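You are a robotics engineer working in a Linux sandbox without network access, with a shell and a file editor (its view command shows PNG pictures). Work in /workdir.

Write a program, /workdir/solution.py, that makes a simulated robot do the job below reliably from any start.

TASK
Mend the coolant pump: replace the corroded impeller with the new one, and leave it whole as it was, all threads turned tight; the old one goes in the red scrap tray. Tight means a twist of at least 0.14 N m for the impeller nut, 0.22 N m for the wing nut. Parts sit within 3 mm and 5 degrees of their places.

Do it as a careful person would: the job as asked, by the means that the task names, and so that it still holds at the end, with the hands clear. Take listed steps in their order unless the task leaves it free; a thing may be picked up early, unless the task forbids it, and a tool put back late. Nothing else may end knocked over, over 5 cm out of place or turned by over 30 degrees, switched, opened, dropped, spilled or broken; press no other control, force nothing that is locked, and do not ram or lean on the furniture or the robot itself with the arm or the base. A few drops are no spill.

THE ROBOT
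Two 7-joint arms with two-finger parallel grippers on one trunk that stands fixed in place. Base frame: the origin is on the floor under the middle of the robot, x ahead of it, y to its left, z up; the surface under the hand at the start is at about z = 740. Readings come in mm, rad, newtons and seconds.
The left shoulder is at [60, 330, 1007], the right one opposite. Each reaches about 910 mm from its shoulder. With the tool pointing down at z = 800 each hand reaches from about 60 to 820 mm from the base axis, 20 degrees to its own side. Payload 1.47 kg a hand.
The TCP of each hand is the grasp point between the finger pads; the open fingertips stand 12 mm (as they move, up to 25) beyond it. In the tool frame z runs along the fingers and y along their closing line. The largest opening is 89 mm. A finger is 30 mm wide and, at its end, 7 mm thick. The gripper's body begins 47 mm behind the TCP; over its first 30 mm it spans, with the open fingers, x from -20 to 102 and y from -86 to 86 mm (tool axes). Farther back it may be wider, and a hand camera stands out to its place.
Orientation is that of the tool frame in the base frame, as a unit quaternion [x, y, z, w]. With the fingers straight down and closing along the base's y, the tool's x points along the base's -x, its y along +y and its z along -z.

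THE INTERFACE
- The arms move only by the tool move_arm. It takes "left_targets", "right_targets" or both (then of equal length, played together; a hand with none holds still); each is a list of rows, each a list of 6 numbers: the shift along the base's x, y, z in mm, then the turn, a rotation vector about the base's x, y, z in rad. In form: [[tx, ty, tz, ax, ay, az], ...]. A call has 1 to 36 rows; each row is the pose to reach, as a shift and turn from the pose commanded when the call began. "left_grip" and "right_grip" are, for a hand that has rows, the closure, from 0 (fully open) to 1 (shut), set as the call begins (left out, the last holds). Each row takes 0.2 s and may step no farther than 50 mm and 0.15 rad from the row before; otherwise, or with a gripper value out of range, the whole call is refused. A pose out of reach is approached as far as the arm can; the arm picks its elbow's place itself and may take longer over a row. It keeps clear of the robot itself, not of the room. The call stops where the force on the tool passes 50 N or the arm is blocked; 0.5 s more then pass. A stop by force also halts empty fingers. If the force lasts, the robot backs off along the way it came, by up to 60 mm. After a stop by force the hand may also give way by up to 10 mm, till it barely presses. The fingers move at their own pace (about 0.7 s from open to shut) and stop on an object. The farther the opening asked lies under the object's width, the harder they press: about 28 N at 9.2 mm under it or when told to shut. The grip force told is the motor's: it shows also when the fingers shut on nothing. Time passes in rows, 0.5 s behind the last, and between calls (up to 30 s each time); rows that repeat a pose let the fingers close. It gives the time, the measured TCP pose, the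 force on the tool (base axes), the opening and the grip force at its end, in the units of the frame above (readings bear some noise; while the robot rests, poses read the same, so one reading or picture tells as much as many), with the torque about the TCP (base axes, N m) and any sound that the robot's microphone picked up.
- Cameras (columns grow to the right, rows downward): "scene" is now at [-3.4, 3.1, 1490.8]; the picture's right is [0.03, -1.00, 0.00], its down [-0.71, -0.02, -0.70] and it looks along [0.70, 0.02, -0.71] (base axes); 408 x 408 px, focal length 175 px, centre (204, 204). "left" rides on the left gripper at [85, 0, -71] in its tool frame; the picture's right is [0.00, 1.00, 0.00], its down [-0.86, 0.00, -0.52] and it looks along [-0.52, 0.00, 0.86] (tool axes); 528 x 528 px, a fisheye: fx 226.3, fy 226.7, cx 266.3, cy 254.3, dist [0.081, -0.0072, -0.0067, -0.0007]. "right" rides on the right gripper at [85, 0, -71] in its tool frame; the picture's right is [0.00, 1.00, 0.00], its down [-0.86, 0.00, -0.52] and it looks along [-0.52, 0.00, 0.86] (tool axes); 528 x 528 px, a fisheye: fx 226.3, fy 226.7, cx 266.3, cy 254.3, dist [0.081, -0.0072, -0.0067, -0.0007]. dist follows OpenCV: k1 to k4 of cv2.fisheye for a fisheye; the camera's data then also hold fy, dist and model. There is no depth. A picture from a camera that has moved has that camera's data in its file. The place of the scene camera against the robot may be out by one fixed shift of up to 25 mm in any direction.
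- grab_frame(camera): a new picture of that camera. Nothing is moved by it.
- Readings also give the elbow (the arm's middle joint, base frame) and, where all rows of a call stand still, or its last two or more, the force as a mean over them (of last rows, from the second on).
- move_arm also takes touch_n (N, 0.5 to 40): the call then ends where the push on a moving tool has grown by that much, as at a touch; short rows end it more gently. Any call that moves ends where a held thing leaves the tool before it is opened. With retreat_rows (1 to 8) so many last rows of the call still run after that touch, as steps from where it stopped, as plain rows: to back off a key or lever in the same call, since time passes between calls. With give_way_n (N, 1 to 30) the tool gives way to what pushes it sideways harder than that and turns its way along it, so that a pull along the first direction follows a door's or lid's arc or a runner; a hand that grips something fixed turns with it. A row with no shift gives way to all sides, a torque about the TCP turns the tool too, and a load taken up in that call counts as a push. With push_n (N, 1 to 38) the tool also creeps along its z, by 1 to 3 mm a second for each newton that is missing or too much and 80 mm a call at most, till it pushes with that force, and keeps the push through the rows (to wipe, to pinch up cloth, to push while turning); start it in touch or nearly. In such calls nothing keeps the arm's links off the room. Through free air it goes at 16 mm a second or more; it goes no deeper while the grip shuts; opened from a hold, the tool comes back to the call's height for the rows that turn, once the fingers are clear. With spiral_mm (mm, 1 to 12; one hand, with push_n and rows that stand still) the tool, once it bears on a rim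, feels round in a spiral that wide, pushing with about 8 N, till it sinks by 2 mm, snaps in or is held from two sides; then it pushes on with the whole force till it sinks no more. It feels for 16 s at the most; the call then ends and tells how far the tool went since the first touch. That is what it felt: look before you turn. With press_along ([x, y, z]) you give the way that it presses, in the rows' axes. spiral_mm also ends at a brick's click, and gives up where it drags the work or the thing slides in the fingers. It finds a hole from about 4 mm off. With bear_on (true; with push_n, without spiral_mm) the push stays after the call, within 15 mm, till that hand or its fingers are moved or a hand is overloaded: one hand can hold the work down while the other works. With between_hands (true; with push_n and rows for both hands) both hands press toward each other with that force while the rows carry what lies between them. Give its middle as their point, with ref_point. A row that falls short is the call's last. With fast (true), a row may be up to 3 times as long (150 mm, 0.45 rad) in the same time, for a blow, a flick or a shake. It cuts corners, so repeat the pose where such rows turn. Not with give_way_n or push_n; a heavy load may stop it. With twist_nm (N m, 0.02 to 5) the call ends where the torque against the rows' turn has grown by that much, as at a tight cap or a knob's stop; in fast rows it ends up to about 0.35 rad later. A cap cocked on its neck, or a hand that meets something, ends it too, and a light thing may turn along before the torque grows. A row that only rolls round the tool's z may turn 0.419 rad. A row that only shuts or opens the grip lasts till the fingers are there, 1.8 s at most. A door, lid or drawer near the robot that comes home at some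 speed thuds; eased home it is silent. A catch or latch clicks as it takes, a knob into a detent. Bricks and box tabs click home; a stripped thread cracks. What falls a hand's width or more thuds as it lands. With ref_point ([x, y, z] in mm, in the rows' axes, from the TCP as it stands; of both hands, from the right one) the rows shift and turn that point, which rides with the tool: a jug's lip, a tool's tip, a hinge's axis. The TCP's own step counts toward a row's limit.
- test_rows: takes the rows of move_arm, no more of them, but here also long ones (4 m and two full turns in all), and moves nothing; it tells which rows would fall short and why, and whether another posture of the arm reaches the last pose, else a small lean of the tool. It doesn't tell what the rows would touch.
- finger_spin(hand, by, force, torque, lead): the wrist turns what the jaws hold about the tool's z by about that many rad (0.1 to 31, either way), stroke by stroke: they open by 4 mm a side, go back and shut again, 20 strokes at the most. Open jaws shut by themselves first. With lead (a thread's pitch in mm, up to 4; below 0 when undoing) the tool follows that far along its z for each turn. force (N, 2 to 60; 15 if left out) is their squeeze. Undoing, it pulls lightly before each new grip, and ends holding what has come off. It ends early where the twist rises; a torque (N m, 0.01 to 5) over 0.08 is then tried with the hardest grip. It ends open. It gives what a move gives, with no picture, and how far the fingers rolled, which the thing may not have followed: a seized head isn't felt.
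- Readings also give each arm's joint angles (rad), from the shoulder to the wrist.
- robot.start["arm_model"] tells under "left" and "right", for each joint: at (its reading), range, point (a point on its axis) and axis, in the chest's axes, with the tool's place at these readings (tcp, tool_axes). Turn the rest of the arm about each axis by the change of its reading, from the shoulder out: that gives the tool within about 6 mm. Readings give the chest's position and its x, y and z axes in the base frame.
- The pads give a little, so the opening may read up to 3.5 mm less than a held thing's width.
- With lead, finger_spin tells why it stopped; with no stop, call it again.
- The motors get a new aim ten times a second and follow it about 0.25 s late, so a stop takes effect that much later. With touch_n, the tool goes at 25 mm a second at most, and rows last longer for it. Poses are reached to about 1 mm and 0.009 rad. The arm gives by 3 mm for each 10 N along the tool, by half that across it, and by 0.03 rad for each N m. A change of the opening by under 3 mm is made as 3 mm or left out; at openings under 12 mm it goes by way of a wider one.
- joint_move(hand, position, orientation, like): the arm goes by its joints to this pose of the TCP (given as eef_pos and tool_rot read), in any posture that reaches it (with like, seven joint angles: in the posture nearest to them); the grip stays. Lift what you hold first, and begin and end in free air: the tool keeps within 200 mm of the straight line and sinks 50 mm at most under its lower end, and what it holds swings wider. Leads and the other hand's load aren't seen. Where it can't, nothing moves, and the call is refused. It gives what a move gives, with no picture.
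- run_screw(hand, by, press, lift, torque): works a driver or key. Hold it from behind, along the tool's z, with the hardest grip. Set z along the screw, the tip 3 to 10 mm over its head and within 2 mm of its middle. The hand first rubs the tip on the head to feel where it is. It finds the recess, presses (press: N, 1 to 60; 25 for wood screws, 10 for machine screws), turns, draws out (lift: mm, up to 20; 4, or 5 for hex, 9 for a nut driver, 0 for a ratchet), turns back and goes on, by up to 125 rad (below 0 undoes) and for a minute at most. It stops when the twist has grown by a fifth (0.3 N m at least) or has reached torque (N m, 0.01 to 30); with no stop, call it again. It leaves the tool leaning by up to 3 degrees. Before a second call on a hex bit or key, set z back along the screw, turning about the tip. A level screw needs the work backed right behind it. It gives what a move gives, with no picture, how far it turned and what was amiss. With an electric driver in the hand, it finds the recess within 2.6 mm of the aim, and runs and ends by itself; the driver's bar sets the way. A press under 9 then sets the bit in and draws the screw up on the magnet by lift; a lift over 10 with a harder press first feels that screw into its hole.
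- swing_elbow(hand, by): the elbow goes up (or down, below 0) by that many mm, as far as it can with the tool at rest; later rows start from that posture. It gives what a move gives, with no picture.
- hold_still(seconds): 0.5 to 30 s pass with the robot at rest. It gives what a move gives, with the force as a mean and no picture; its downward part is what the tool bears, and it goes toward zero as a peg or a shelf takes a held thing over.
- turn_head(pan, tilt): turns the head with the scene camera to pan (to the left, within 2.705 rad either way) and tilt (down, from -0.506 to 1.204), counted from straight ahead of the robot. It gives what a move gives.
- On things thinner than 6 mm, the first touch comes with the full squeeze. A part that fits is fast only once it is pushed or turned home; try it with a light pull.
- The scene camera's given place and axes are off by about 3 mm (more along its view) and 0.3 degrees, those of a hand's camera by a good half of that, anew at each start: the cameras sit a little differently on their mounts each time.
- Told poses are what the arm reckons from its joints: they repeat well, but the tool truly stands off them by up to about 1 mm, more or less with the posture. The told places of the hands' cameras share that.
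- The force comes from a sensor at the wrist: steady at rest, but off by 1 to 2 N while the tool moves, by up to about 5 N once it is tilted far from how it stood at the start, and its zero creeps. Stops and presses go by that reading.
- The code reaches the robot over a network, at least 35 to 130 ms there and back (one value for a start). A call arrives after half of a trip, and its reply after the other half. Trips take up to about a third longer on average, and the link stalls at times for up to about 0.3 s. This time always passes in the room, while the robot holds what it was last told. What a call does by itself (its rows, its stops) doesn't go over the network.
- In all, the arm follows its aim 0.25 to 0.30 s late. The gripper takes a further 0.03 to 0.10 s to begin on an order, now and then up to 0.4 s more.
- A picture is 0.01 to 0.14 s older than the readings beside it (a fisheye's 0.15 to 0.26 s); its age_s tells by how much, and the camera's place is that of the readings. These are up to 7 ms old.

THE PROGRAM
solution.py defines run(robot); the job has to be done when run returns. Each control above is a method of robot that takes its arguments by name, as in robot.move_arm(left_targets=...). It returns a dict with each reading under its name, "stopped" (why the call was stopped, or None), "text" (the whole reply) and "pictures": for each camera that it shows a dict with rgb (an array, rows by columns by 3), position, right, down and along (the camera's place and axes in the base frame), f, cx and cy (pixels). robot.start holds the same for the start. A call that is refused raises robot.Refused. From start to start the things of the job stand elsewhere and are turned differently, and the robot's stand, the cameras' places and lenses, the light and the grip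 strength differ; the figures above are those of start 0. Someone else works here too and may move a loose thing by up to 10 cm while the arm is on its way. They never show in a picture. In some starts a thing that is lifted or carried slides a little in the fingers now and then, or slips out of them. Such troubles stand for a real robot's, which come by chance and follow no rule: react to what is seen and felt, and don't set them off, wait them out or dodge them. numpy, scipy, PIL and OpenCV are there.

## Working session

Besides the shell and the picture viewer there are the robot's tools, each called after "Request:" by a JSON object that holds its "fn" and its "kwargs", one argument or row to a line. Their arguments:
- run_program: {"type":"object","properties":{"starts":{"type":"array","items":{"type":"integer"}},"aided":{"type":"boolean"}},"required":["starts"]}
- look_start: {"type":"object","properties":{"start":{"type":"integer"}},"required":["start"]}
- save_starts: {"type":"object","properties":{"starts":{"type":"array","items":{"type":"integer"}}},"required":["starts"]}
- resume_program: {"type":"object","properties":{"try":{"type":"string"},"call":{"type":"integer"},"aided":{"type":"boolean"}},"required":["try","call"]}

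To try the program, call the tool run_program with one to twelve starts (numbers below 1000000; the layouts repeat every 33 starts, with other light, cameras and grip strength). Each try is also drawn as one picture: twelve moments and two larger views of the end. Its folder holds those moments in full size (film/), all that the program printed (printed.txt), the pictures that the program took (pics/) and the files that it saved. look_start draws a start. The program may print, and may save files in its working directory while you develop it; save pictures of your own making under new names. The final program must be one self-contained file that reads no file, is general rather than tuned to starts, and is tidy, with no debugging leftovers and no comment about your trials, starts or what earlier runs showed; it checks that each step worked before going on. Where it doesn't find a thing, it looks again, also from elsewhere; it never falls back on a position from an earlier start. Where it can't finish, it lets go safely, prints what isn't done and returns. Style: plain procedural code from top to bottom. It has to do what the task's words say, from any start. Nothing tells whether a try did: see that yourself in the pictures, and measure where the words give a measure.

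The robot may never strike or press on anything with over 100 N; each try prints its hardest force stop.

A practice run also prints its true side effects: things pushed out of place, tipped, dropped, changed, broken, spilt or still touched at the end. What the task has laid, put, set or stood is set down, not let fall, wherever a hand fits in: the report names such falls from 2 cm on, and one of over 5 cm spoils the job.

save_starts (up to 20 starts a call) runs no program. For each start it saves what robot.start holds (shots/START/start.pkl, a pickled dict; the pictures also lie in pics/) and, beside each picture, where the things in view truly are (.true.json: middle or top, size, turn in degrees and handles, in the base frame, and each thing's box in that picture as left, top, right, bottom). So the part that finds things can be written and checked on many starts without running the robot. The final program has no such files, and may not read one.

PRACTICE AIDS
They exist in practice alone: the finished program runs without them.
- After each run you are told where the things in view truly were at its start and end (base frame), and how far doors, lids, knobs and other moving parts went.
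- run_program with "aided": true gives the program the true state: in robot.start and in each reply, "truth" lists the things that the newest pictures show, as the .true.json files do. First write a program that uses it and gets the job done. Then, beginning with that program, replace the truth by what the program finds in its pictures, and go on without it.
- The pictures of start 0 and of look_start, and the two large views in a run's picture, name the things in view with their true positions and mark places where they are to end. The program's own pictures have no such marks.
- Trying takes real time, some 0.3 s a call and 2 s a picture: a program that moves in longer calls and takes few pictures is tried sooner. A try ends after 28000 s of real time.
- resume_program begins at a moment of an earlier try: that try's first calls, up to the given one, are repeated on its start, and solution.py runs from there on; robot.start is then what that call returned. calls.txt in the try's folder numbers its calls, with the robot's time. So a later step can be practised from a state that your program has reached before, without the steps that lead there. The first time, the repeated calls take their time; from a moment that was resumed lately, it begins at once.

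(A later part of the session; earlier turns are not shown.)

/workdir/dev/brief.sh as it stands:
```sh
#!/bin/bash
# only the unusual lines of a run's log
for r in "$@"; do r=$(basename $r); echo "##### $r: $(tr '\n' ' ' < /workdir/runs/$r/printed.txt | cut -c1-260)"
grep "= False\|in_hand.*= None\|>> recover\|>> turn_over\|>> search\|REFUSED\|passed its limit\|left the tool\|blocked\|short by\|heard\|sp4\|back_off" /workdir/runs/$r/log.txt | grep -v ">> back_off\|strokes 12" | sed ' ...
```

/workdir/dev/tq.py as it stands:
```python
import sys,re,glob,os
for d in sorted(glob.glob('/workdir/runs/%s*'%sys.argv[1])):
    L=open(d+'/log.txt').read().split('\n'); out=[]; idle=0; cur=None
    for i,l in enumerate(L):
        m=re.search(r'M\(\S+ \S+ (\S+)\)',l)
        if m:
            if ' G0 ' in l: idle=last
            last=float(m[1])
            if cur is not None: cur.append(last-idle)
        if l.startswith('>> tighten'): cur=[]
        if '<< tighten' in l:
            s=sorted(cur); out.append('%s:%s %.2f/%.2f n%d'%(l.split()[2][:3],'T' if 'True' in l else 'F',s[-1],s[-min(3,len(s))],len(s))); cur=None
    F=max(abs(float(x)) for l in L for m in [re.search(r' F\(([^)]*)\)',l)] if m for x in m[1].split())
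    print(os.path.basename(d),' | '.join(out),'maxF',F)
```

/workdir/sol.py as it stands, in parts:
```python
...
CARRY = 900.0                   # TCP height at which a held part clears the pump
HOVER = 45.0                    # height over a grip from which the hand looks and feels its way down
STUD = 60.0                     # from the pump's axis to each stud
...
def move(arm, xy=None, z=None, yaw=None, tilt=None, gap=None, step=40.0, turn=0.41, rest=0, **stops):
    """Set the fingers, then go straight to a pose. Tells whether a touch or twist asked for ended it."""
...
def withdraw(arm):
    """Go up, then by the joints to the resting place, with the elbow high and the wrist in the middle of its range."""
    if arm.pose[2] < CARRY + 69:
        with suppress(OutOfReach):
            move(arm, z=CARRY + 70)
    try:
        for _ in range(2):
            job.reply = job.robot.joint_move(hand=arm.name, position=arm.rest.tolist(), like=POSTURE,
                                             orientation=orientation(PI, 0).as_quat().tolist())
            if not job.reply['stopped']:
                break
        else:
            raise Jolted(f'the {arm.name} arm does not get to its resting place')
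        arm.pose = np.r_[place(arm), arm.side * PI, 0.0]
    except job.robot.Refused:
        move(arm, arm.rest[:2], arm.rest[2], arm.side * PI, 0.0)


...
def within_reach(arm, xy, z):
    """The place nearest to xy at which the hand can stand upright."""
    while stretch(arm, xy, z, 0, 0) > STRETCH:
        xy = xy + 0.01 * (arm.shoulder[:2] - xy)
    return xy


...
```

```bash
cd /workdir && cat runs/035_start320/log.txt | cut -c1-200; ls runs | tail -3
```

```text
>> back_off (right second_wing_nut)
#117 t227 r n1 G0 p(585.2 -109.6 859.5) y1.57 l0.002 F(2.8 0.5 0.3) M(-0.01 -0.02 -0.03) g16.0 j72.3  
#118 t230 r n9 p(584.7 -110.5 862.7) y-1.57 l0.007 F(0.7 -0.7 0.1) M(0.08 0.05 0.00) g16.0 j7-0.6  
#119 t232 r n7 to4 p(584.1 -109.5 876.4) y-1.57 l0.006 F(0.3 0.1 -0.1) M(-0.01 0.04 0.00) g15.7 j7-0.6  
  << back_off(right second_wing_nut) = None strokes 1 home (584.00 -109.60)
>> park (right right)
  << free_spot(right right) = ((345.10 -110.03) -1.52) 
>> set_down (right (345.1 -110.0) 740.0 -1.5 0.0)
#120 test_rows ok
#121 t232 r n1 p(584.5 -110.2 900.2) y-1.57 l0.006 F(0.2 0.3 0.2) M(-0.05 0.04 0.00) g15.7 j7-0.6  
#122 t234 r n6 p(345.0 -110.8 899.9) y-1.57 l0.006 F(0.5 0.3 0.1) M(-0.04 0.06 0.00) g15.7 j7-0.3  
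#123 t235 r n1 p(345.0 -110.5 899.9) y-1.52 l0.004 F(0.5 0.2 -0.1) M(-0.03 0.07 0.00) g15.7 j7-0.3  
#124 t237 r n4 p(345.3 -110.8 812.3) y-1.53 l0.004 F(0.2 0.2 -0.1) M(-0.02 0.02 0.00) g15.7 j7-0.3  
#125 t238 r n6 to4 p(345.5 -110.2 784.8) y-1.53 l0.004 F(0.2 0.1 -0.1) M(-0.01 0.03 0.00) g15.7 j7-0.2  
#126 t241 r n13 to3 p(345.2 -110.0 767.4) y-1.53 l0.004 F(0.1 0.1 0.7) M(-0.01 0.04 0.00) g15.7 j7-0.2 STOP:stopped in row 11 (right hand): the force on the tool change 
#127 t243 r n1 G50 p(345.2 -110.1 767.4) y-1.53 l0.004 F(0.3 0.2 0.1) M(-0.02 0.03 0.00) g50.0 j7-0.2  
#128 t244 r n2 p(344.9 -110.4 812.0) y-1.53 l0.006 F(0.3 -0.1 -0.5) M(0.01 0.03 0.00) g50.0 j7-0.3  
  << set_down(right) = True 
  << park(right right) = None 
#129 t245 r n4 p(345.1 -110.4 970.3) y-1.52 l0.006 F(0.0 0.4 -0.2) M(-0.06 0.00 0.01) g50.0 j7-0.4  
#130 t249 r n1 p(329.6 -379.3 1029.6) y3.14 l0.002 F(0.4 0.3 0.0) M(-0.05 0.05 0.01) g50.0 j70.1  
034_start319
034_start320
035_start320
```

```bash
cd /workdir && cp sol.py dev/sol_v5.py && cat sol.py dev/debug.py > solution.py && python3 -m pyflakes sol.py; echo ok
```

```text
ok
python3.13: No module named pyflakes
```

Request:
{"fn": "run_program", "kwargs": {
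  "starts": [316,320,321,322,323,324,325,326,327,328,329,330],
  "aided": true
}}

```text
start 316: the program ran to its end; ended at 961 s after 546 calls; force stops 0; side effects: none; picture: runs/036_start316/film.png
truly, at the start (base frame, mm): new impeller middle [515.0, 45.0, 753.0], turned 8.0 degrees; pump cover middle [685.0, 50.0, 837.0], turned -90.0 degrees; wing nut middle [685.0, 110.0, 836.0], turned -90.0 degrees; wing nut middle [685.0, -10.0, 836.0], turned -90.0 degrees; red scrap tray top [770.0, 280.0, 744.0], turned -90.0 degrees
truly, at the end (base frame, mm): pump cover middle [685.0, 50.0, 837.0], turned -90.0 degrees; impeller nut middle [685.0, 50.0, 837.0], turned 163.0 degrees; wing nut middle [685.0, 110.0, 836.0], turned 100.0 degrees; wing nut middle [685.0, -10.0, 836.0], turned 96.0 degrees; corroded impeller middle [768.0, 275.0, 757.0], turned -42.0 degrees; red scrap tray top [770.0, 280.0, 744.0], turned -90.0 degrees
The pump is mended and the corroded impeller lies in the scrap tray.

start 320: the program ran to its end; ended at 928 s after 536 calls; force stops 0; side effects: none; picture: runs/036_start320/film.png
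truly, at the start (base frame, mm): new impeller middle [448.0, -62.0, 753.0], turned -163.0 degrees; pump cover middle [585.0, -50.0, 837.0], turned -90.0 degrees; wing nut middle [585.0, 10.0, 836.0], turned -90.0 degrees; wing nut middle [585.0, -110.0, 836.0], turned -90.0 degrees; red scrap tray top [616.0, 94.0, 744.0], turned -178.0 degrees; scrap tray middle [616.0, 94.0, 752.0], turned -178.0 degrees
truly, at the end (base frame, mm): new impeller middle [585.0, -50.0, 818.0], turned -8.0 degrees; pump cover middle [585.0, -50.0, 837.0], turned -90.0 degrees; impeller nut middle [585.0, -50.0, 837.0], turned -178.0 degrees; wing nut middle [585.0, 10.0, 836.0], turned 94.0 degrees; wing nut middle [585.0, -110.0, 836.0], turned 72.0 degrees; corroded impeller middle [609.0, 95.0, 757.0], turned 26.0 degrees; red scrap tray top [616.0, 94.0, 744.0], turned -178.0 degrees
The pump is mended and the corroded impeller lies in the scrap tray.

start 321: the program ran to its end; ended at 1085 s after 640 calls; force stops 0; side effects: none; picture: runs/036_start321/film.png
truly, at the start (base frame, mm): new impeller middle [614.0, -96.0, 753.0], turned -65.0 degrees; pump cover middle [635.0, 50.0, 837.0], turned -90.0 degrees; wing nut middle [635.0, 110.0, 836.0], turned -90.0 degrees; wing nut middle [635.0, -10.0, 836.0], turned -90.0 degrees; red scrap tray top [720.0, 280.0, 744.0], turned -90.0 degrees; scrap tray middle [720.0, 280.0, 752.0], turned -90.0 degrees
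truly, at the end (base frame, mm): pump cover middle [635.0, 51.0, 837.0], turned -90.0 degrees; impeller nut middle [635.0, 50.0, 837.0], turned 168.0 degrees; wing nut middle [635.0, 110.0, 836.0], turned 95.0 degrees; wing nut middle [635.0, -10.0, 836.0], turned 106.0 degrees; corroded impeller middle [725.0, 278.0, 757.0], turned -94.0 degrees; red scrap tray top [720.0, 280.0, 744.0], turned -90.0 degrees
The second wing nut slipped out of the fingers.
The pump is mended and the corroded impeller lies in the scrap tray.

start 322: the program ran to its end; ended at 913 s after 545 calls; force stops 0; side effects: none; picture: runs/036_start322/film.png
truly, at the start (base frame, mm): new impeller middle [610.0, 201.0, 753.0], turned -157.0 degrees; pump cover middle [635.0, 100.0, 837.0], turned -90.0 degrees; impeller nut middle [635.0, 100.0, 837.0], turned -90.0 degrees; wing nut middle [635.0, 160.0, 836.0], turned -90.0 degrees; wing nut middle [635.0, 40.0, 836.0], turned -90.0 degrees; red scrap tray top [720.0, 330.0, 744.0], turned -90.0 degrees; leaflet middle [904.0, -1.0, 873.0], turned -93.0 degrees
truly, at the end (base frame, mm): pump cover middle [635.0, 100.0, 837.0], turned -90.0 degrees; impeller nut middle [635.0, 100.0, 837.0], turned 172.0 degrees; wing nut middle [635.0, 160.0, 836.0], turned 88.0 degrees; wing nut middle [635.0, 40.0, 836.0], turned 102.0 degrees; corroded impeller middle [728.0, 338.0, 757.0], turned -90.0 degrees; red scrap tray top [720.0, 330.0, 744.0], turned -90.0 degrees
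The pump is mended and the corroded impeller lies in the scrap tray.

start 323: the program ran to its end; ended at 947 s after 548 calls; force stops 0; side effects: none; picture: runs/036_start323/film.png
truly, at the start (base frame, mm): new impeller middle [737.0, -19.0, 753.0], turned 29.0 degrees; pump cover middle [635.0, -100.0, 837.0], turned -90.0 degrees; wing nut middle [635.0, -40.0, 836.0], turned -90.0 degrees; wing nut middle [635.0, -160.0, 836.0], turned -90.0 degrees; red scrap tray top [720.0, 130.0, 744.0], turned -90.0 degrees; scrap tray middle [720.0, 130.0, 752.0], turned -90.0 degrees
truly, at the end (base frame, mm): pump cover middle [635.0, -100.0, 837.0], turned -90.0 degrees; impeller nut middle [635.0, -100.0, 837.0], turned 160.0 degrees; wing nut middle [635.0, -40.0, 836.0], turned 93.0 degrees; wing nut middle [635.0, -160.0, 836.0], turned 104.0 degrees; corroded impeller middle [721.0, 134.0, 757.0], turned -128.0 degrees; red scrap tray top [720.0, 130.0, 744.0], turned -90.0 degrees
The pump is mended and the corroded impeller lies in the scrap tray.

start 324: the program ran to its end; ended at 889 s after 523 calls; force stops 0; side effects: none; picture: runs/036_start324/film.png
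truly, at the start (base frame, mm): new impeller middle [625.0, -176.0, 753.0], turned -65.0 degrees; pump cover middle [635.0, 100.0, 837.0], turned -90.0 degrees; wing nut middle [635.0, 160.0, 836.0], turned -90.0 degrees; wing nut middle [635.0, 40.0, 836.0], turned -90.0 degrees; red scrap tray top [625.0, 250.0, 744.0], turned -4.0 degrees; scrap tray middle [625.0, 250.0, 752.0], turned -4.0 degrees
truly, at the end (base frame, mm): pump cover middle [636.0, 100.0, 837.0], turned -90.0 degrees; impeller nut middle [635.0, 100.0, 837.0], turned 124.0 degrees; wing nut middle [635.0, 160.0, 836.0], turned 92.0 degrees; wing nut middle [635.0, 40.0, 836.0], turned 99.0 degrees; corroded impeller middle [626.0, 251.0, 757.0], turned 40.0 degrees; red scrap tray top [625.0, 250.0, 744.0], turned -4.0 degrees; scrap tray middle [625.0, 250.0, 752.0], turned -4.0 degrees
The pump is mended and the corroded impeller lies in the scrap tray.

start 325: the program ran to its end; ended at 1115 s after 664 calls; force stops 0; side effects: none; picture: runs/036_start325/film.png
truly, at the start (base frame, mm): new impeller middle [674.0, 0.0, 753.0], turned 177.0 degrees; pump cover middle [585.0, -50.0, 837.0], turned -90.0 degrees; impeller nut middle [585.0, -50.0, 837.0], turned -90.0 degrees; wing nut middle [585.0, 10.0, 836.0], turned -90.0 degrees; wing nut middle [585.0, -110.0, 836.0], turned -90.0 degrees; red scrap tray top [670.0, 180.0, 744.0], turned -90.0 degrees; scrap tray middle [670.0, 180.0, 752.0], turned -90.0 degrees
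truly, at the end (base frame, mm): pump cover middle [585.0, -50.0, 837.0], turned -90.0 degrees; impeller nut middle [585.0, -50.0, 837.0], turned 161.0 degrees; wing nut middle [585.0, 10.0, 836.0], turned 103.0 degrees; wing nut middle [585.0, -110.0, 836.0], turned 99.0 degrees; corroded impeller middle [671.0, 181.0, 757.0], turned -131.0 degrees; red scrap tray top [670.0, 180.0, 744.0], turned -90.0 degrees
The first wing nut slipped out of the fingers.
The cover slipped out of the fingers.
The pump is mended and the corroded impeller lies in the scrap tray.

start 326: the program ran to its end; ended at 880 s after 502 calls; force stops 0; side effects: none; picture: runs/036_start326/film.png
truly, at the start (base frame, mm): new impeller middle [670.0, -5.0, 753.0], turned -136.0 degrees; pump cover middle [585.0, 100.0, 837.0], turned -90.0 degrees; wing nut middle [585.0, 160.0, 836.0], turned -90.0 degrees; wing nut middle [585.0, 40.0, 836.0], turned -90.0 degrees; red scrap tray top [670.0, 330.0, 744.0], turned -90.0 degrees
truly, at the end (base frame, mm): pump cover middle [586.0, 100.0, 837.0], turned -90.0 degrees; impeller nut middle [585.0, 100.0, 837.0], turned 169.0 degrees; wing nut middle [585.0, 160.0, 836.0], turned 98.0 degrees; wing nut middle [585.0, 40.0, 836.0], turned 101.0 degrees; corroded impeller middle [673.0, 328.0, 757.0], turned -100.0 degrees; red scrap tray top [670.0, 330.0, 744.0], turned -90.0 degrees; scrap tray middle [670.0, 330.0, 752.0], turned -90.0 degrees
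The pump is mended and the corroded impeller lies in the scrap tray.

start 327: the program ran to its end; ended at 952 s after 579 calls; force stops 0; side effects: none; picture: runs/036_start327/film.png
truly, at the start (base frame, mm): new impeller middle [677.0, 103.0, 753.0], turned -166.0 degrees; pump cover middle [585.0, 50.0, 837.0], turned -90.0 degrees; wing nut middle [585.0, 110.0, 836.0], turned -90.0 degrees; wing nut middle [585.0, -10.0, 836.0], turned -90.0 degrees; red scrap tray top [670.0, 280.0, 744.0], turned -90.0 degrees; scrap tray middle [670.0, 280.0, 752.0], turned -90.0 degrees
truly, at the end (base frame, mm): pump cover middle [585.0, 49.0, 837.0], turned -90.0 degrees; impeller nut middle [585.0, 50.0, 837.0], turned 86.0 degrees; wing nut middle [585.0, 110.0, 836.0], turned 96.0 degrees; wing nut middle [585.0, -10.0, 836.0], turned 130.0 degrees; corroded impeller middle [669.0, 277.0, 757.0], turned -93.0 degrees; red scrap tray top [670.0, 280.0, 744.0], turned -90.0 degrees
The pump is mended and the corroded impeller lies in the scrap tray.

start 328: the program ran to its end; ended at 953 s after 532 calls; force stops 0; side effects: none; picture: runs/036_start328/film.png
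truly, at the start (base frame, mm): new impeller middle [745.0, -231.0, 753.0], turned -11.0 degrees; pump cover middle [635.0, 50.0, 837.0], turned -90.0 degrees; wing nut middle [635.0, 110.0, 836.0], turned -90.0 degrees; wing nut middle [635.0, -10.0, 836.0], turned -90.0 degrees; red scrap tray top [720.0, 280.0, 744.0], turned -90.0 degrees
truly, at the end (base frame, mm): pump cover middle [636.0, 50.0, 837.0], turned -90.0 degrees; impeller nut middle [635.0, 50.0, 837.0], turned 170.0 degrees; wing nut middle [635.0, 110.0, 836.0], turned 95.0 degrees; wing nut middle [635.0, -10.0, 836.0], turned 102.0 degrees; corroded impeller middle [725.0, 282.0, 757.0], turned -93.0 degrees; red scrap tray top [720.0, 280.0, 744.0], turned -90.0 degrees
The pump is mended and the corroded impeller lies in the scrap tray.

start 329: the program ran to its end; ended at 895 s after 506 calls; force stops 0; side effects: none; picture: runs/036_start329/film.png
truly, at the start (base frame, mm): new impeller middle [560.0, -133.0, 753.0], turned -114.0 degrees; pump cover middle [585.0, 0.0, 837.0], turned -90.0 degrees; impeller nut middle [585.0, 0.0, 837.0], turned -90.0 degrees; wing nut middle [585.0, 60.0, 836.0], turned -90.0 degrees; wing nut middle [585.0, -60.0, 836.0], turned -90.0 degrees; red scrap tray top [559.0, 150.0, 744.0], turned 91.0 degrees; scrap tray middle [559.0, 150.0, 752.0], turned 91.0 degrees
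truly, at the end (base frame, mm): pump cover middle [585.0, 1.0, 837.0], turned -90.0 degrees; impeller nut middle [585.0, 0.0, 837.0], turned 176.0 degrees; wing nut middle [585.0, 60.0, 836.0], turned 97.0 degrees; wing nut middle [585.0, -60.0, 836.0], turned 96.0 degrees; corroded impeller middle [559.0, 150.0, 757.0], turned 47.0 degrees; red scrap tray top [559.0, 150.0, 744.0], turned 91.0 degrees; scrap tray middle [559.0, 150.0, 752.0], turned 91.0 degrees
The pump is mended and the corroded impeller lies in the scrap tray.

start 330: the program ran to its end; ended at 961 s after 551 calls; force stops 0; side effects: none; picture: runs/036_start330/film.png
truly, at the start (base frame, mm): new impeller middle [598.0, -156.0, 753.0], turned -14.0 degrees; pump cover middle [685.0, -100.0, 837.0], turned -90.0 degrees; wing nut middle [685.0, -40.0, 836.0], turned -90.0 degrees; wing nut middle [685.0, -160.0, 836.0], turned -90.0 degrees; red scrap tray top [676.0, 54.0, 744.0], turned -49.0 degrees
truly, at the end (base frame, mm): new impeller middle [685.0, -100.0, 818.0], turned 71.0 degrees; pump cover middle [686.0, -100.0, 837.0], turned -90.0 degrees; wing nut middle [685.0, -160.0, 836.0], turned 108.0 degrees; corroded impeller middle [678.0, 57.0, 757.0], turned -53.0 degrees; red scrap tray top [676.0, 54.0, 744.0], turned -49.0 degrees
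The pump is mended and the corroded impeller lies in the scrap tray.
```

```bash
cd /workdir && N=12 dev/brief.sh runs/036_*; python3 dev/tq.py 036
```

```text
##### 036_start316: The pump is mended and the corroded impeller lies in the scrap tray. 
#388 t685 l n3 pu9 sp4 p(684.7 50.6 854.4) y-3.06 l0.034  the left tool went since the first touch: [-2.1, 0.0, -2.4]
#533 t945 r n2 p(684.3 -10.1 939.6) y-1.85 l0.007  right hand out of reach, approached as far as the arm can: row 2 (row 2: the arm is stretched; short by 31.0 mm and 0.0 rad)
##### 036_start320: The pump is mended and the corroded impeller lies in the scrap tray. 
  << screw_on(right impeller_nut) = False 
##### 036_start321: The second wing nut slipped out of the fingers. The pump is mended and the corroded impeller lies in the scrap tray. 
#365 t679 l n3 pu9 sp4 p(636.0 51.0 855.1) y3.14 l0.013  the left tool went since the first touch: [0.0, 0.9, -2.4]
#382 t702 l n7 p(499.8 57.5 900.6) y-1.57 l0.002 STOP:stopped in row 4 (left hand): the held thing left the tool;  heard: thud
>> recover (left second_wing_nut)
>> search (second_wing_nut ())
>> turn_over (second_wing_nut rec)
>> search (second_wing_nut ())
>> turn_over (second_wing_nut rec)
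>> search (second_wing_nut ())
##### 036_start322: The pump is mended and the corroded impeller lies in the scrap tray. 
  << inspect(new_impeller) = False (617.0 208.5) T(684 227 753) y-158.0 t0
>> search (new_impeller ())
  << in_hand(left) = None T(636 100 875) y-97.0 t0
  << offer(left cover) = False 
##### 036_start323: The pump is mended and the corroded impeller lies in the scrap tray. 
##### 036_start324: The pump is mended and the corroded impeller lies in the scrap tray. 
##### 036_start325: The first wing nut slipped out of the fingers. The cover slipped out of the fingers. The pump is mended and the corroded impeller lies in the scrap tray. 
#76 t143 r n4 p(406.0 -189.7 811.4) y-1.52 l0.002 STOP:stopped in row 4 (right hand): the held thing left the tool; 
>> recover (right first_wing_nut)
>> search (first_wing_nut ())
>> turn_over (first_wing_nut rec)
#119 t190 r n6 to4 p(485.4 -250.8 802.5) y-2.95 l0.887  right hand out of reach, approached as far as the arm can: row 3 (row 3: joint 5 at its end (1 is at the shoulder); short by 4.0 mm and 0.0 rad)
>> search (first_wing_nut ())
  << inspect(impeller_nut) = False (445.1 -270.1) T(452 -330 747) y-93.0 t0
>> search (impeller_nut ())
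#465 t767 r n4 p(305.6 -90.7 892.8) y-3.14 l0.002 STOP:stopped in row 4 (right hand): the held thing left the tool; 
>> recover (right cover)
>> search (cover ())
  << in_hand(right) = None T(586 -50 874) y-89.0 t1
##### 036_start326: The pump is mended and the corroded impeller lies in the scrap tray. 
##### 036_start327: The pump is mended and the corroded impeller lies in the scrap tray. 
  << screw_on(left second_wing_nut) = False 
  << inspect(second_wing_nut) = False (484.5 249.3) T(405 189 750) y-91.0 t0 T(440 188 750) y-91.0 t0
>> search (second_wing_nut ())
  << in_hand(left) = None T(405 189 750) y-91.0 t0 T(585 -13 883) y70.0 t1
  << offer(left second_wing_nut) = False 
##### 036_start328: The pump is mended and the corroded impeller lies in the scrap tray. 
##### 036_start329: The pump is mended and the corroded impeller lies in the scrap tray. 
##### 036_start330: The pump is mended and the corroded impeller lies in the scrap tray. 
#393 t686 r n3 pu9 sp4 p(685.5 -99.4 856.3) y-3.13 l0.004 STOP:stopped in row 3 (right hand): it sank and bears again, or i the right tool went since the first touch: [-0.6, -0.4, -13.0]
036_start316 imp:T 0.23/0.18 n10 | fir:T 0.46/0.28 n11 | sec:T 0.38/0.23 n14 maxF 7.7
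036_start320 imp:T 0.25/0.21 n12 | sec:T 0.37/0.20 n14 | fir:T 0.42/0.30 n15 maxF 8.8
036_start321 imp:T 0.22/0.19 n12 | sec:T 0.45/0.28 n9 | fir:T 0.38/0.23 n13 maxF 8.6
036_start322 imp:T 0.23/0.20 n12 | sec:T 0.38/0.26 n11 | fir:T 0.46/0.26 n16 maxF 8.0
036_start323 imp:T 0.20/0.18 n10 | sec:T 0.40/0.28 n10 | fir:T 0.38/0.29 n15 maxF 10.0
036_start324 imp:T 0.21/0.20 n10 | sec:T 0.42/0.30 n11 | fir:T 0.43/0.34 n15 maxF 8.4
036_start325 imp:T 0.26/0.20 n10 | sec:T 0.40/0.20 n12 | fir:T 0.37/0.24 n11 maxF 10.1
036_start326 imp:T 0.20/0.17 n12 | sec:T 0.41/0.23 n11 | fir:T 0.38/0.30 n15 maxF 9.4
036_start327 imp:T 0.19/0.19 n10 | sec:T 0.45/0.16 n4 | fir:T 0.48/0.33 n13 maxF 9.7
036_start328 imp:T 0.21/0.20 n10 | sec:T 0.38/0.24 n10 | fir:T 0.38/0.23 n15 maxF 8.6
036_start329 imp:T 0.24/0.21 n10 | sec:T 0.41/0.20 n13 | fir:T 0.37/0.26 n15 maxF 14.5
036_start330 imp:T 0.19/0.17 n10 | sec:T 0.41/0.27 n10 | fir:T 0.46/0.31 n16 maxF 13.3
```

View /workdir/runs/036_start330/film.png

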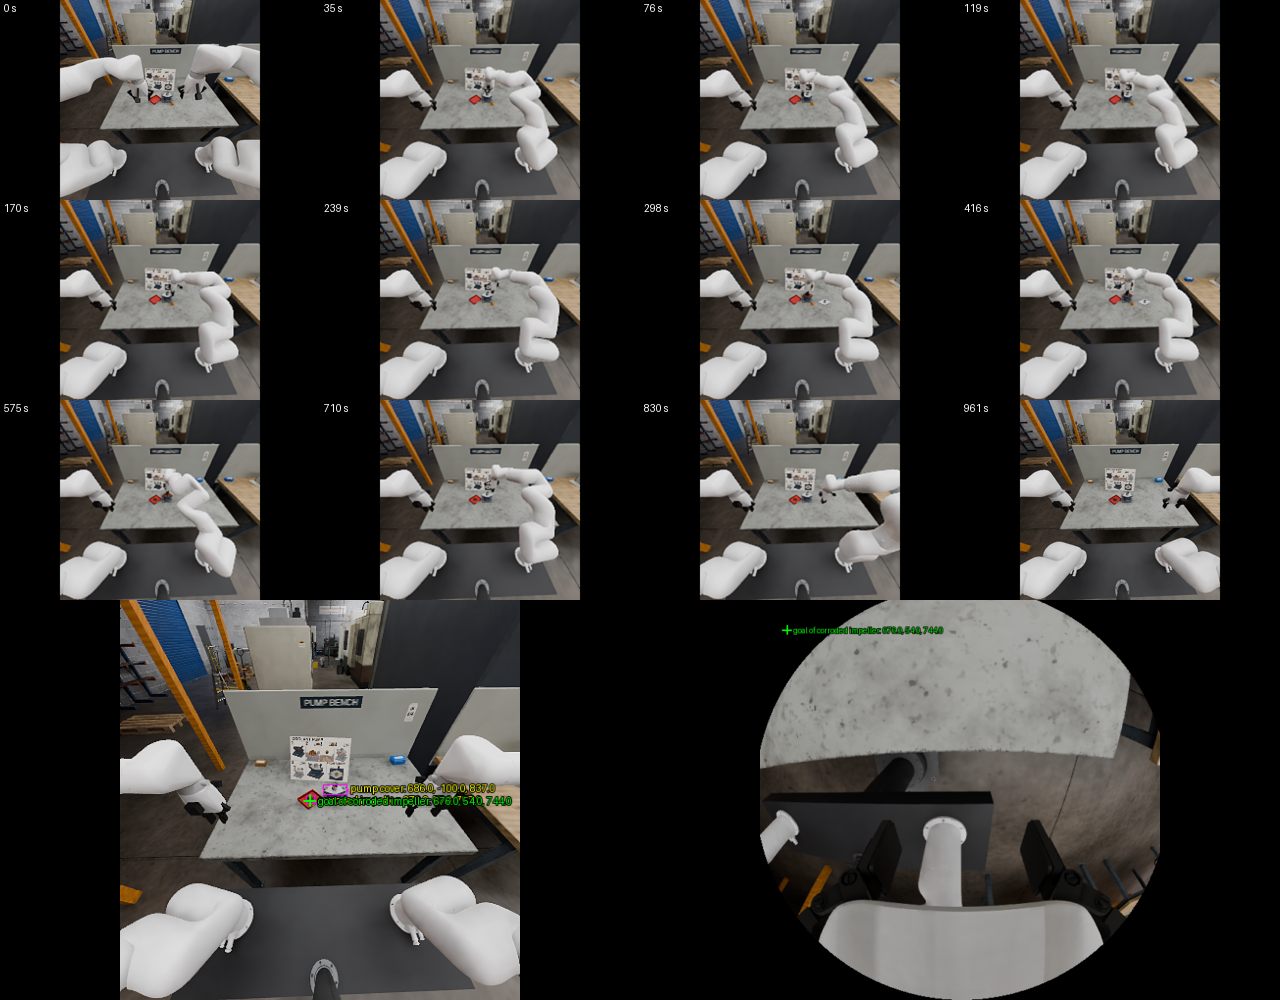

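```bash
cd /workdir && awk '/STEP 10/,/STEP 11/' runs/036_start327/log.txt | grep -v "<< match\|<< measure" | tail -48 | cut -c1-190
```

```text
#454 t732 l n2 p(584.4 -10.8 859.8) y1.57 l0.003 F(-1.7 -1.4 -5.8) M(-0.05 0.02 -0.03) g16.1 j7-0.6  
#455 t732 l n1 p(584.4 -10.8 859.8) y1.57 l0.003 F(-3.3 0.2 -1.5) M(0.01 0.13 -0.03) g16.1 j7-0.6  
#456 t734 l n1 G50 p(584.3 -10.8 859.8) y1.57 l0.003 F(0.3 -0.2 0.1) M(0.02 0.03 -0.01) g50.0 j7-0.6  
#457 t737 l n9 G50 p(585.0 -9.9 858.8) y-1.57 l0.004 F(0.2 0.0 0.4) M(0.01 0.02 0.00) g50.0 j72.3  
#458 t738 l n1 G0 p(584.3 -10.1 858.8) y-1.57 l0.004 F(-1.2 0.2 0.1) M(0.00 0.05 0.00) g16.1 j72.3  
#459 t740 l n8 tw0.12 p(584.1 -10.8 858.2) y1.57 l0.002 F(-3.1 0.0 0.2) M(0.04 0.03 0.03) g16.1 j7-0.6  
#460 t743 l n9 G50 p(584.9 -10.2 858.8) y-1.57 l0.003 F(0.3 -0.2 0.0) M(0.03 0.03 -0.01) g50.0 j72.3  
#461 t744 l n1 G0 p(584.2 -10.0 858.1) y-1.57 l0.003 F(-1.6 0.3 0.2) M(0.04 0.06 0.00) g16.1 j72.3  
#462 t747 l n8 tw0.12 p(584.1 -10.9 857.4) y1.57 l0.004 F(-1.5 -2.4 0.2) M(0.03 0.03 0.03) g16.1 j7-0.6  
#463 t750 l n9 G50 p(585.6 -9.6 858.2) y-1.57 l0.004 F(0.4 -0.1 0.1) M(0.02 0.01 0.00) g50.0 j72.3  
#464 t751 l n1 G0 p(584.4 -10.0 858.1) y-1.57 l0.004 F(-2.1 0.1 0.1) M(0.01 0.01 0.00) g16.1 j72.3  
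#465 t753 l n8 tw0.12 p(584.4 -11.1 857.5) y1.57 l0.002 F(-1.0 -2.6 0.0) M(0.04 0.00 0.03) g16.1 j7-0.6  
#466 t755 l n9 G50 p(585.1 -10.1 857.3) y-1.57 l0.004 F(0.5 -0.1 0.1) M(0.01 0.04 -0.01) g50.0 j72.3  
#467 t757 l n1 G0 p(584.5 -10.2 857.2) y-1.57 l0.004 F(-2.3 0.2 0.7) M(0.06 0.03 -0.01) g16.1 j72.3  
#468 t759 l n8 tw0.12 p(584.0 -10.7 856.6) y1.57 l0.002 F(-1.6 -2.1 0.1) M(0.00 -0.04 0.01) g16.1 j7-0.6  
#469 t762 l n9 G50 p(585.2 -10.3 857.7) y-1.57 l0.000 F(0.0 -0.3 0.7) M(0.05 -0.02 -0.01) g50.0 j72.3  
#470 t763 l n1 G0 p(584.2 -10.0 856.0) y-1.57 l0.002 F(-1.8 0.9 0.4) M(0.01 0.06 0.00) g16.1 j72.3  
#471 t766 l n8 tw0.12 p(584.3 -11.0 855.4) y1.57 l0.006 F(0.0 -3.6 -0.1) M(0.01 0.01 0.03) g16.1 j7-0.6  
#472 t768 l n9 G50 p(585.7 -10.1 855.8) y-1.57 l0.002 F(0.0 0.1 -0.3) M(0.01 -0.02 -0.01) g50.0 j72.3  
#473 t770 l n1 G0 p(584.2 -10.4 855.9) y-1.57 l0.003 F(-1.4 0.5 0.7) M(0.01 0.02 0.00) g16.1 j72.3  
#474 t772 l n8 tw0.12 p(583.9 -10.6 855.1) y1.57 l0.000 F(-2.9 0.4 0.2) M(-0.01 0.13 0.03) g16.1 j7-0.6  
#475 t775 l n9 G50 p(585.3 -10.4 855.5) y-1.57 l0.004 F(0.7 0.1 0.5) M(-0.02 0.07 -0.02) g50.0 j72.3  
#476 t776 l n1 G0 p(584.3 -10.2 855.2) y-1.58 l0.004 F(-2.3 0.4 0.0) M(0.07 -0.01 0.01) g16.1 j72.3  
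#477 t778 l n8 tw0.12 p(584.2 -10.9 854.4) y1.57 l0.002 F(-3.4 -0.2 0.2) M(0.03 -0.01 0.02) g16.1 j7-0.6  
#478 t781 l n9 G50 p(584.6 -10.4 854.4) y-1.57 l0.002 F(0.2 0.2 -0.1) M(0.00 0.01 -0.01) g50.0 j72.3  
#479 t783 l n1 G0 p(584.1 -10.5 854.4) y-1.57 l0.004 F(-1.5 0.2 0.3) M(0.05 0.01 -0.01) g16.1 j72.3  
#480 t785 l n8 tw0.12 p(584.1 -10.5 853.9) y1.57 l0.004 F(-3.4 0.1 0.0) M(-0.04 0.02 0.03) g16.1 j7-0.6  
#481 t788 l n9 G50 p(584.6 -10.4 854.5) y-1.57 l0.003 F(0.2 -0.8 1.0) M(0.11 0.02 -0.01) g50.0 j72.3  
#482 t789 l n1 G0 p(584.3 -10.5 854.0) y-1.57 l0.004 F(-2.1 0.4 0.9) M(0.04 0.09 -0.01) g16.1 j72.3  
#483 t792 l n8 tw0.12 p(584.1 -10.5 853.5) y1.57 l0.004 F(-3.1 -0.1 0.0) M(0.02 -0.02 0.02) g16.1 j7-0.6  
#484 t795 l n9 G50 p(584.7 -9.9 853.4) y-1.57 l0.003 F(0.4 0.1 0.4) M(0.01 0.06 -0.01) g50.0 j72.3  
#485 t796 l n1 G0 p(584.4 -10.1 853.4) y-1.57 l0.003 F(0.3 0.1 0.3) M(-0.03 0.02 -0.02) g16.1 j72.3  
#486 t802 l n19 tw0.12 p(584.2 -10.9 853.0) y1.57 l0.006 F(-0.4 -2.6 0.2) M(-0.01 0.03 0.01) g16.1 j7-0.6  
#487 t804 l n9 G50 p(585.0 -9.5 852.6) y-1.57 l0.004 F(0.3 0.2 -0.1) M(-0.01 0.02 -0.02) g50.0 j72.3  
#488 t806 l n1 G0 p(584.4 -10.2 852.9) y-1.57 l0.004 F(-2.0 -0.2 0.9) M(0.04 0.03 0.02) g16.1 j72.3  
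#489 t810 l n19 tw0.12 p(584.6 -11.2 852.6) y2.11 l0.002 F(-0.9 -1.1 0.4) M(-0.05 0.05 -0.09) g15.7 j7-0.1 STOP:stopped in row 18 (left hand): the torque grew by the amount 
>> tighten (left second_wing_nut 0.4)
#490 t810 l n1 p(584.6 -11.3 852.6) y2.07 l0.002 F(-1.2 -0.5 0.1) M(-0.01 -0.12 0.10) g16.1 j7-0.1  
#491 t811 l n1 p(584.6 -11.4 852.6) y2.00 l0.003 F(-0.3 0.0 0.0) M(0.02 0.04 0.14) g16.1 j7-0.2  
#492 t812 l n1 p(584.5 -11.2 852.6) y1.95 l0.004 F(-0.3 0.2 0.4) M(-0.02 -0.06 0.28) g16.1 j7-0.2  
#493 t813 l n1 p(584.5 -11.2 852.6) y1.89 l0.002 F(-0.1 0.3 0.1) M(-0.08 0.20 0.43) g16.1 j7-0.3  
  << tighten(left second_wing_nut) = True 
#494 t814 l n1 G50 p(584.4 -11.2 852.5) y1.87 l0.003 F(0.1 0.2 -0.1) M(-0.02 -0.01 -0.01) g50.0 j7-0.3  
  << screw_on(left second_wing_nut) = True 
#495 t815 l n2 p(584.3 -10.7 899.7) y1.87 l0.002 F(0.2 0.4 -0.4) M(-0.05 0.02 -0.01) g50.0 j7-0.3  
#496 t816 l n2 p(584.5 -10.3 970.2) y1.87 l0.002 F(0.4 0.1 0.4) M(0.00 0.04 -0.01) g50.0 j7-0.4  
#497 t818 l n1 p(329.4 380.0 1030.1) y-3.14 l0.004 F(0.8 0.0 0.1) M(0.01 0.10 -0.01) g50.0 j70.1  
==== STEP 11 tighten the other wing nut (call 497, t818)
```

```bash
cd /workdir && cat dev/tq.py; awk '/STEP 11/,/STEP 12/' runs/036_start327/log.txt | grep -v "<< match\|<< measure" | tail -26 | cut -c1-160
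```

```text
import sys,re,glob,os
for d in sorted(glob.glob('/workdir/runs/%s*'%sys.argv[1])):
    L=open(d+'/log.txt').read().split('\n'); out=[]; idle=0; cur=None
    for i,l in enumerate(L):
        m=re.search(r'M\(\S+ \S+ (\S+)\)',l)
        if m:
            if ' G0 ' in l: idle=last
            last=float(m[1])
            if cur is not None: cur.append(last-idle)
        if l.startswith('>> tighten'): cur=[]
        if '<< tighten' in l:
            s=sorted(cur); out.append('%s:%s %.2f/%.2f n%d'%(l.split()[2][:3],'T' if 'True' in l else 'F',s[-1],s[-min(3,len(s))],len(s))); cur=None
    F=max(abs(float(x)) for l in L for m in [re.search(r' F\(([^)]*)\)',l)] if m for x in m[1].split())
    print(os.path.basename(d),' | '.join(out),'maxF',F)
#547 t911 l n1 G0 p(584.5 109.7 854.8) y-1.57 l0.004 F(-2.0 0.3 0.4) M(0.00 0.10 0.00) g16.1 j71.9  
#548 t915 l n19 tw0.12 p(584.6 109.4 854.2) y1.57 l0.004 F(-3.5 0.7 1.0) M(0.03 -0.01 0.04) g16.1 j7-1.0  
#549 t918 l n9 G50 p(585.3 109.4 854.1) y-1.57 l0.004 F(0.1 0.1 0.3) M(0.01 0.02 0.00) g49.7 j71.9  
#550 t919 l n1 G0 p(584.4 109.6 854.1) y-1.57 l0.004 F(-1.8 0.2 0.6) M(0.04 0.14 0.00) g16.1 j71.9  
#551 t924 l n19 tw0.12 p(584.6 109.2 853.6) y1.94 l0.004 F(-0.6 -0.8 0.1) M(0.04 0.10 -0.08) g16.1 j7-0.7 STOP:stopped in row 18 (left hand): the torque grew by
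>> tighten (left first_wing_nut 0.4)
#552 t924 l n1 p(584.6 109.1 853.6) y1.89 l0.004 F(-1.0 -0.5 0.0) M(0.01 0.04 0.10) g16.1 j7-0.7  
#553 t925 l n1 p(584.7 108.9 853.5) y1.82 l0.004 F(-0.1 -0.3 0.4) M(0.06 0.02 0.13) g15.7 j7-0.8  
#554 t926 l n1 p(584.6 108.9 853.5) y1.77 l0.004 F(0.0 -0.3 0.0) M(0.01 0.02 0.16) g15.7 j7-0.9  
#555 t926 l n1 p(584.5 109.1 853.5) y1.71 l0.004 F(0.1 -0.3 -0.3) M(-0.01 0.09 0.15) g16.1 j7-0.9  
#556 t927 l n1 p(584.5 109.1 853.5) y1.65 l0.004 F(0.0 -0.2 0.3) M(0.06 0.04 0.14) g16.1 j7-1.0  
#557 t928 l n1 p(584.5 109.1 853.6) y1.59 l0.004 F(0.1 -0.3 0.4) M(0.11 0.00 0.16) g16.1 j7-1.0  
#558 t929 l n1 p(584.5 109.1 853.6) y1.53 l0.004 F(-0.2 -0.5 0.4) M(0.01 0.00 0.26) g16.1 j7-1.1  
#559 t930 l n1 p(584.5 109.1 853.6) y1.47 l0.006 F(-0.2 -0.3 0.4) M(0.05 -0.01 0.29) g16.1 j7-1.1  
#560 t930 l n1 p(584.5 109.1 853.5) y1.42 l0.006 F(0.0 -0.3 0.2) M(0.10 0.02 0.33) g16.1 j7-1.2  
#561 t931 l n1 p(584.5 109.2 853.5) y1.36 l0.006 F(0.2 -0.6 -0.2) M(-0.10 0.03 0.36) g16.1 j7-1.2  
#562 t934 l n9 G50 p(584.3 109.3 853.3) y-1.80 l0.006 F(0.2 0.2 0.3) M(-0.01 0.03 -0.01) g50.0 j71.7  
#563 t935 l n1 G0 p(584.4 109.4 853.2) y-1.79 l0.006 F(-0.1 0.3 0.1) M(-0.12 -0.09 0.17) g16.1 j71.7  
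#564 t936 l n1 p(584.5 109.0 853.1) y-1.84 l0.006 F(0.2 -0.4 0.6) M(0.13 0.04 0.47) g16.1 j71.6  
  << tighten(left first_wing_nut) = True 
#565 t937 l n1 G50 p(584.5 109.0 853.1) y-1.86 l0.004 F(0.4 -0.1 0.3) M(0.05 0.04 0.00) g50.0 j71.6  
  << screw_on(left first_wing_nut) = True 
#566 t938 l n2 p(584.5 109.0 899.4) y-1.86 l0.006 F(0.2 0.3 -0.5) M(-0.01 0.01 -0.01) g50.0 j71.6  
#567 t939 l n2 p(584.0 109.8 969.1) y-1.86 l0.004 F(0.2 -0.1 -0.2) M(0.04 0.02 0.00) g50.0 j71.6  
#568 t942 l n1 p(329.9 380.2 1029.9) y-3.14 l0.004 F(0.2 -0.2 0.5) M(0.05 0.01 -0.01) g50.0 j70.1  
==== STEP 12 check the work (call 568, t942)
```

```bash
cd /workdir && python3 - <<'EOF'
s = open('sol.py').read()
a = """    if arm.pose[2] < CARRY + 69:
        with suppress(OutOfReach):
            move(arm, z=CARRY + 70)
"""
b = """    with suppress(OutOfReach):
        if arm.pose[2] < CARRY - 1:
            move(arm, z=CARRY)
        if arm.pose[2] < ALOFT - 1:
            move(arm, within_reach(arm, arm.pose[:2], ALOFT), ALOFT)
"""
assert s.count(a) == 1
s = s.replace(a, b)
a = "HOVER = 45.0 "
s = s.replace(a, "ALOFT = 970.0                   # TCP height from which the arm may move by its joints\n" + a)
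open('sol.py', 'w').write(s)
EOF
cat sol.py dev/debug.py > solution.py; python3 -c "import ast;ast.parse(open('/workdir/solution.py').read())"; sed -n 14,26p sol.py
```

```text
from scipy.spatial.transform import Rotation

PI = np.pi
TABLE = 740.0                   # height of the bench
TRAY = 744.0                    # height of the scrap tray's floor
FLANGE = 819.0                  # height of the pump's gasket
CARRY = 900.0                   # TCP height at which a held part clears the pump
ALOFT = 970.0                   # TCP height from which the arm may move by its joints
HOVER = 45.0                    # height over a grip from which the hand looks and feels its way down
STUD = 60.0                     # from the pump's axis to each stud
BASE = np.array([65.0, 55.0])   # half the length and width of the pump's base plate
PITCH = 1.25                    # of all three threads
FINGERTIP = 25.0                # how far the fingertips stand beyond the TCP
```

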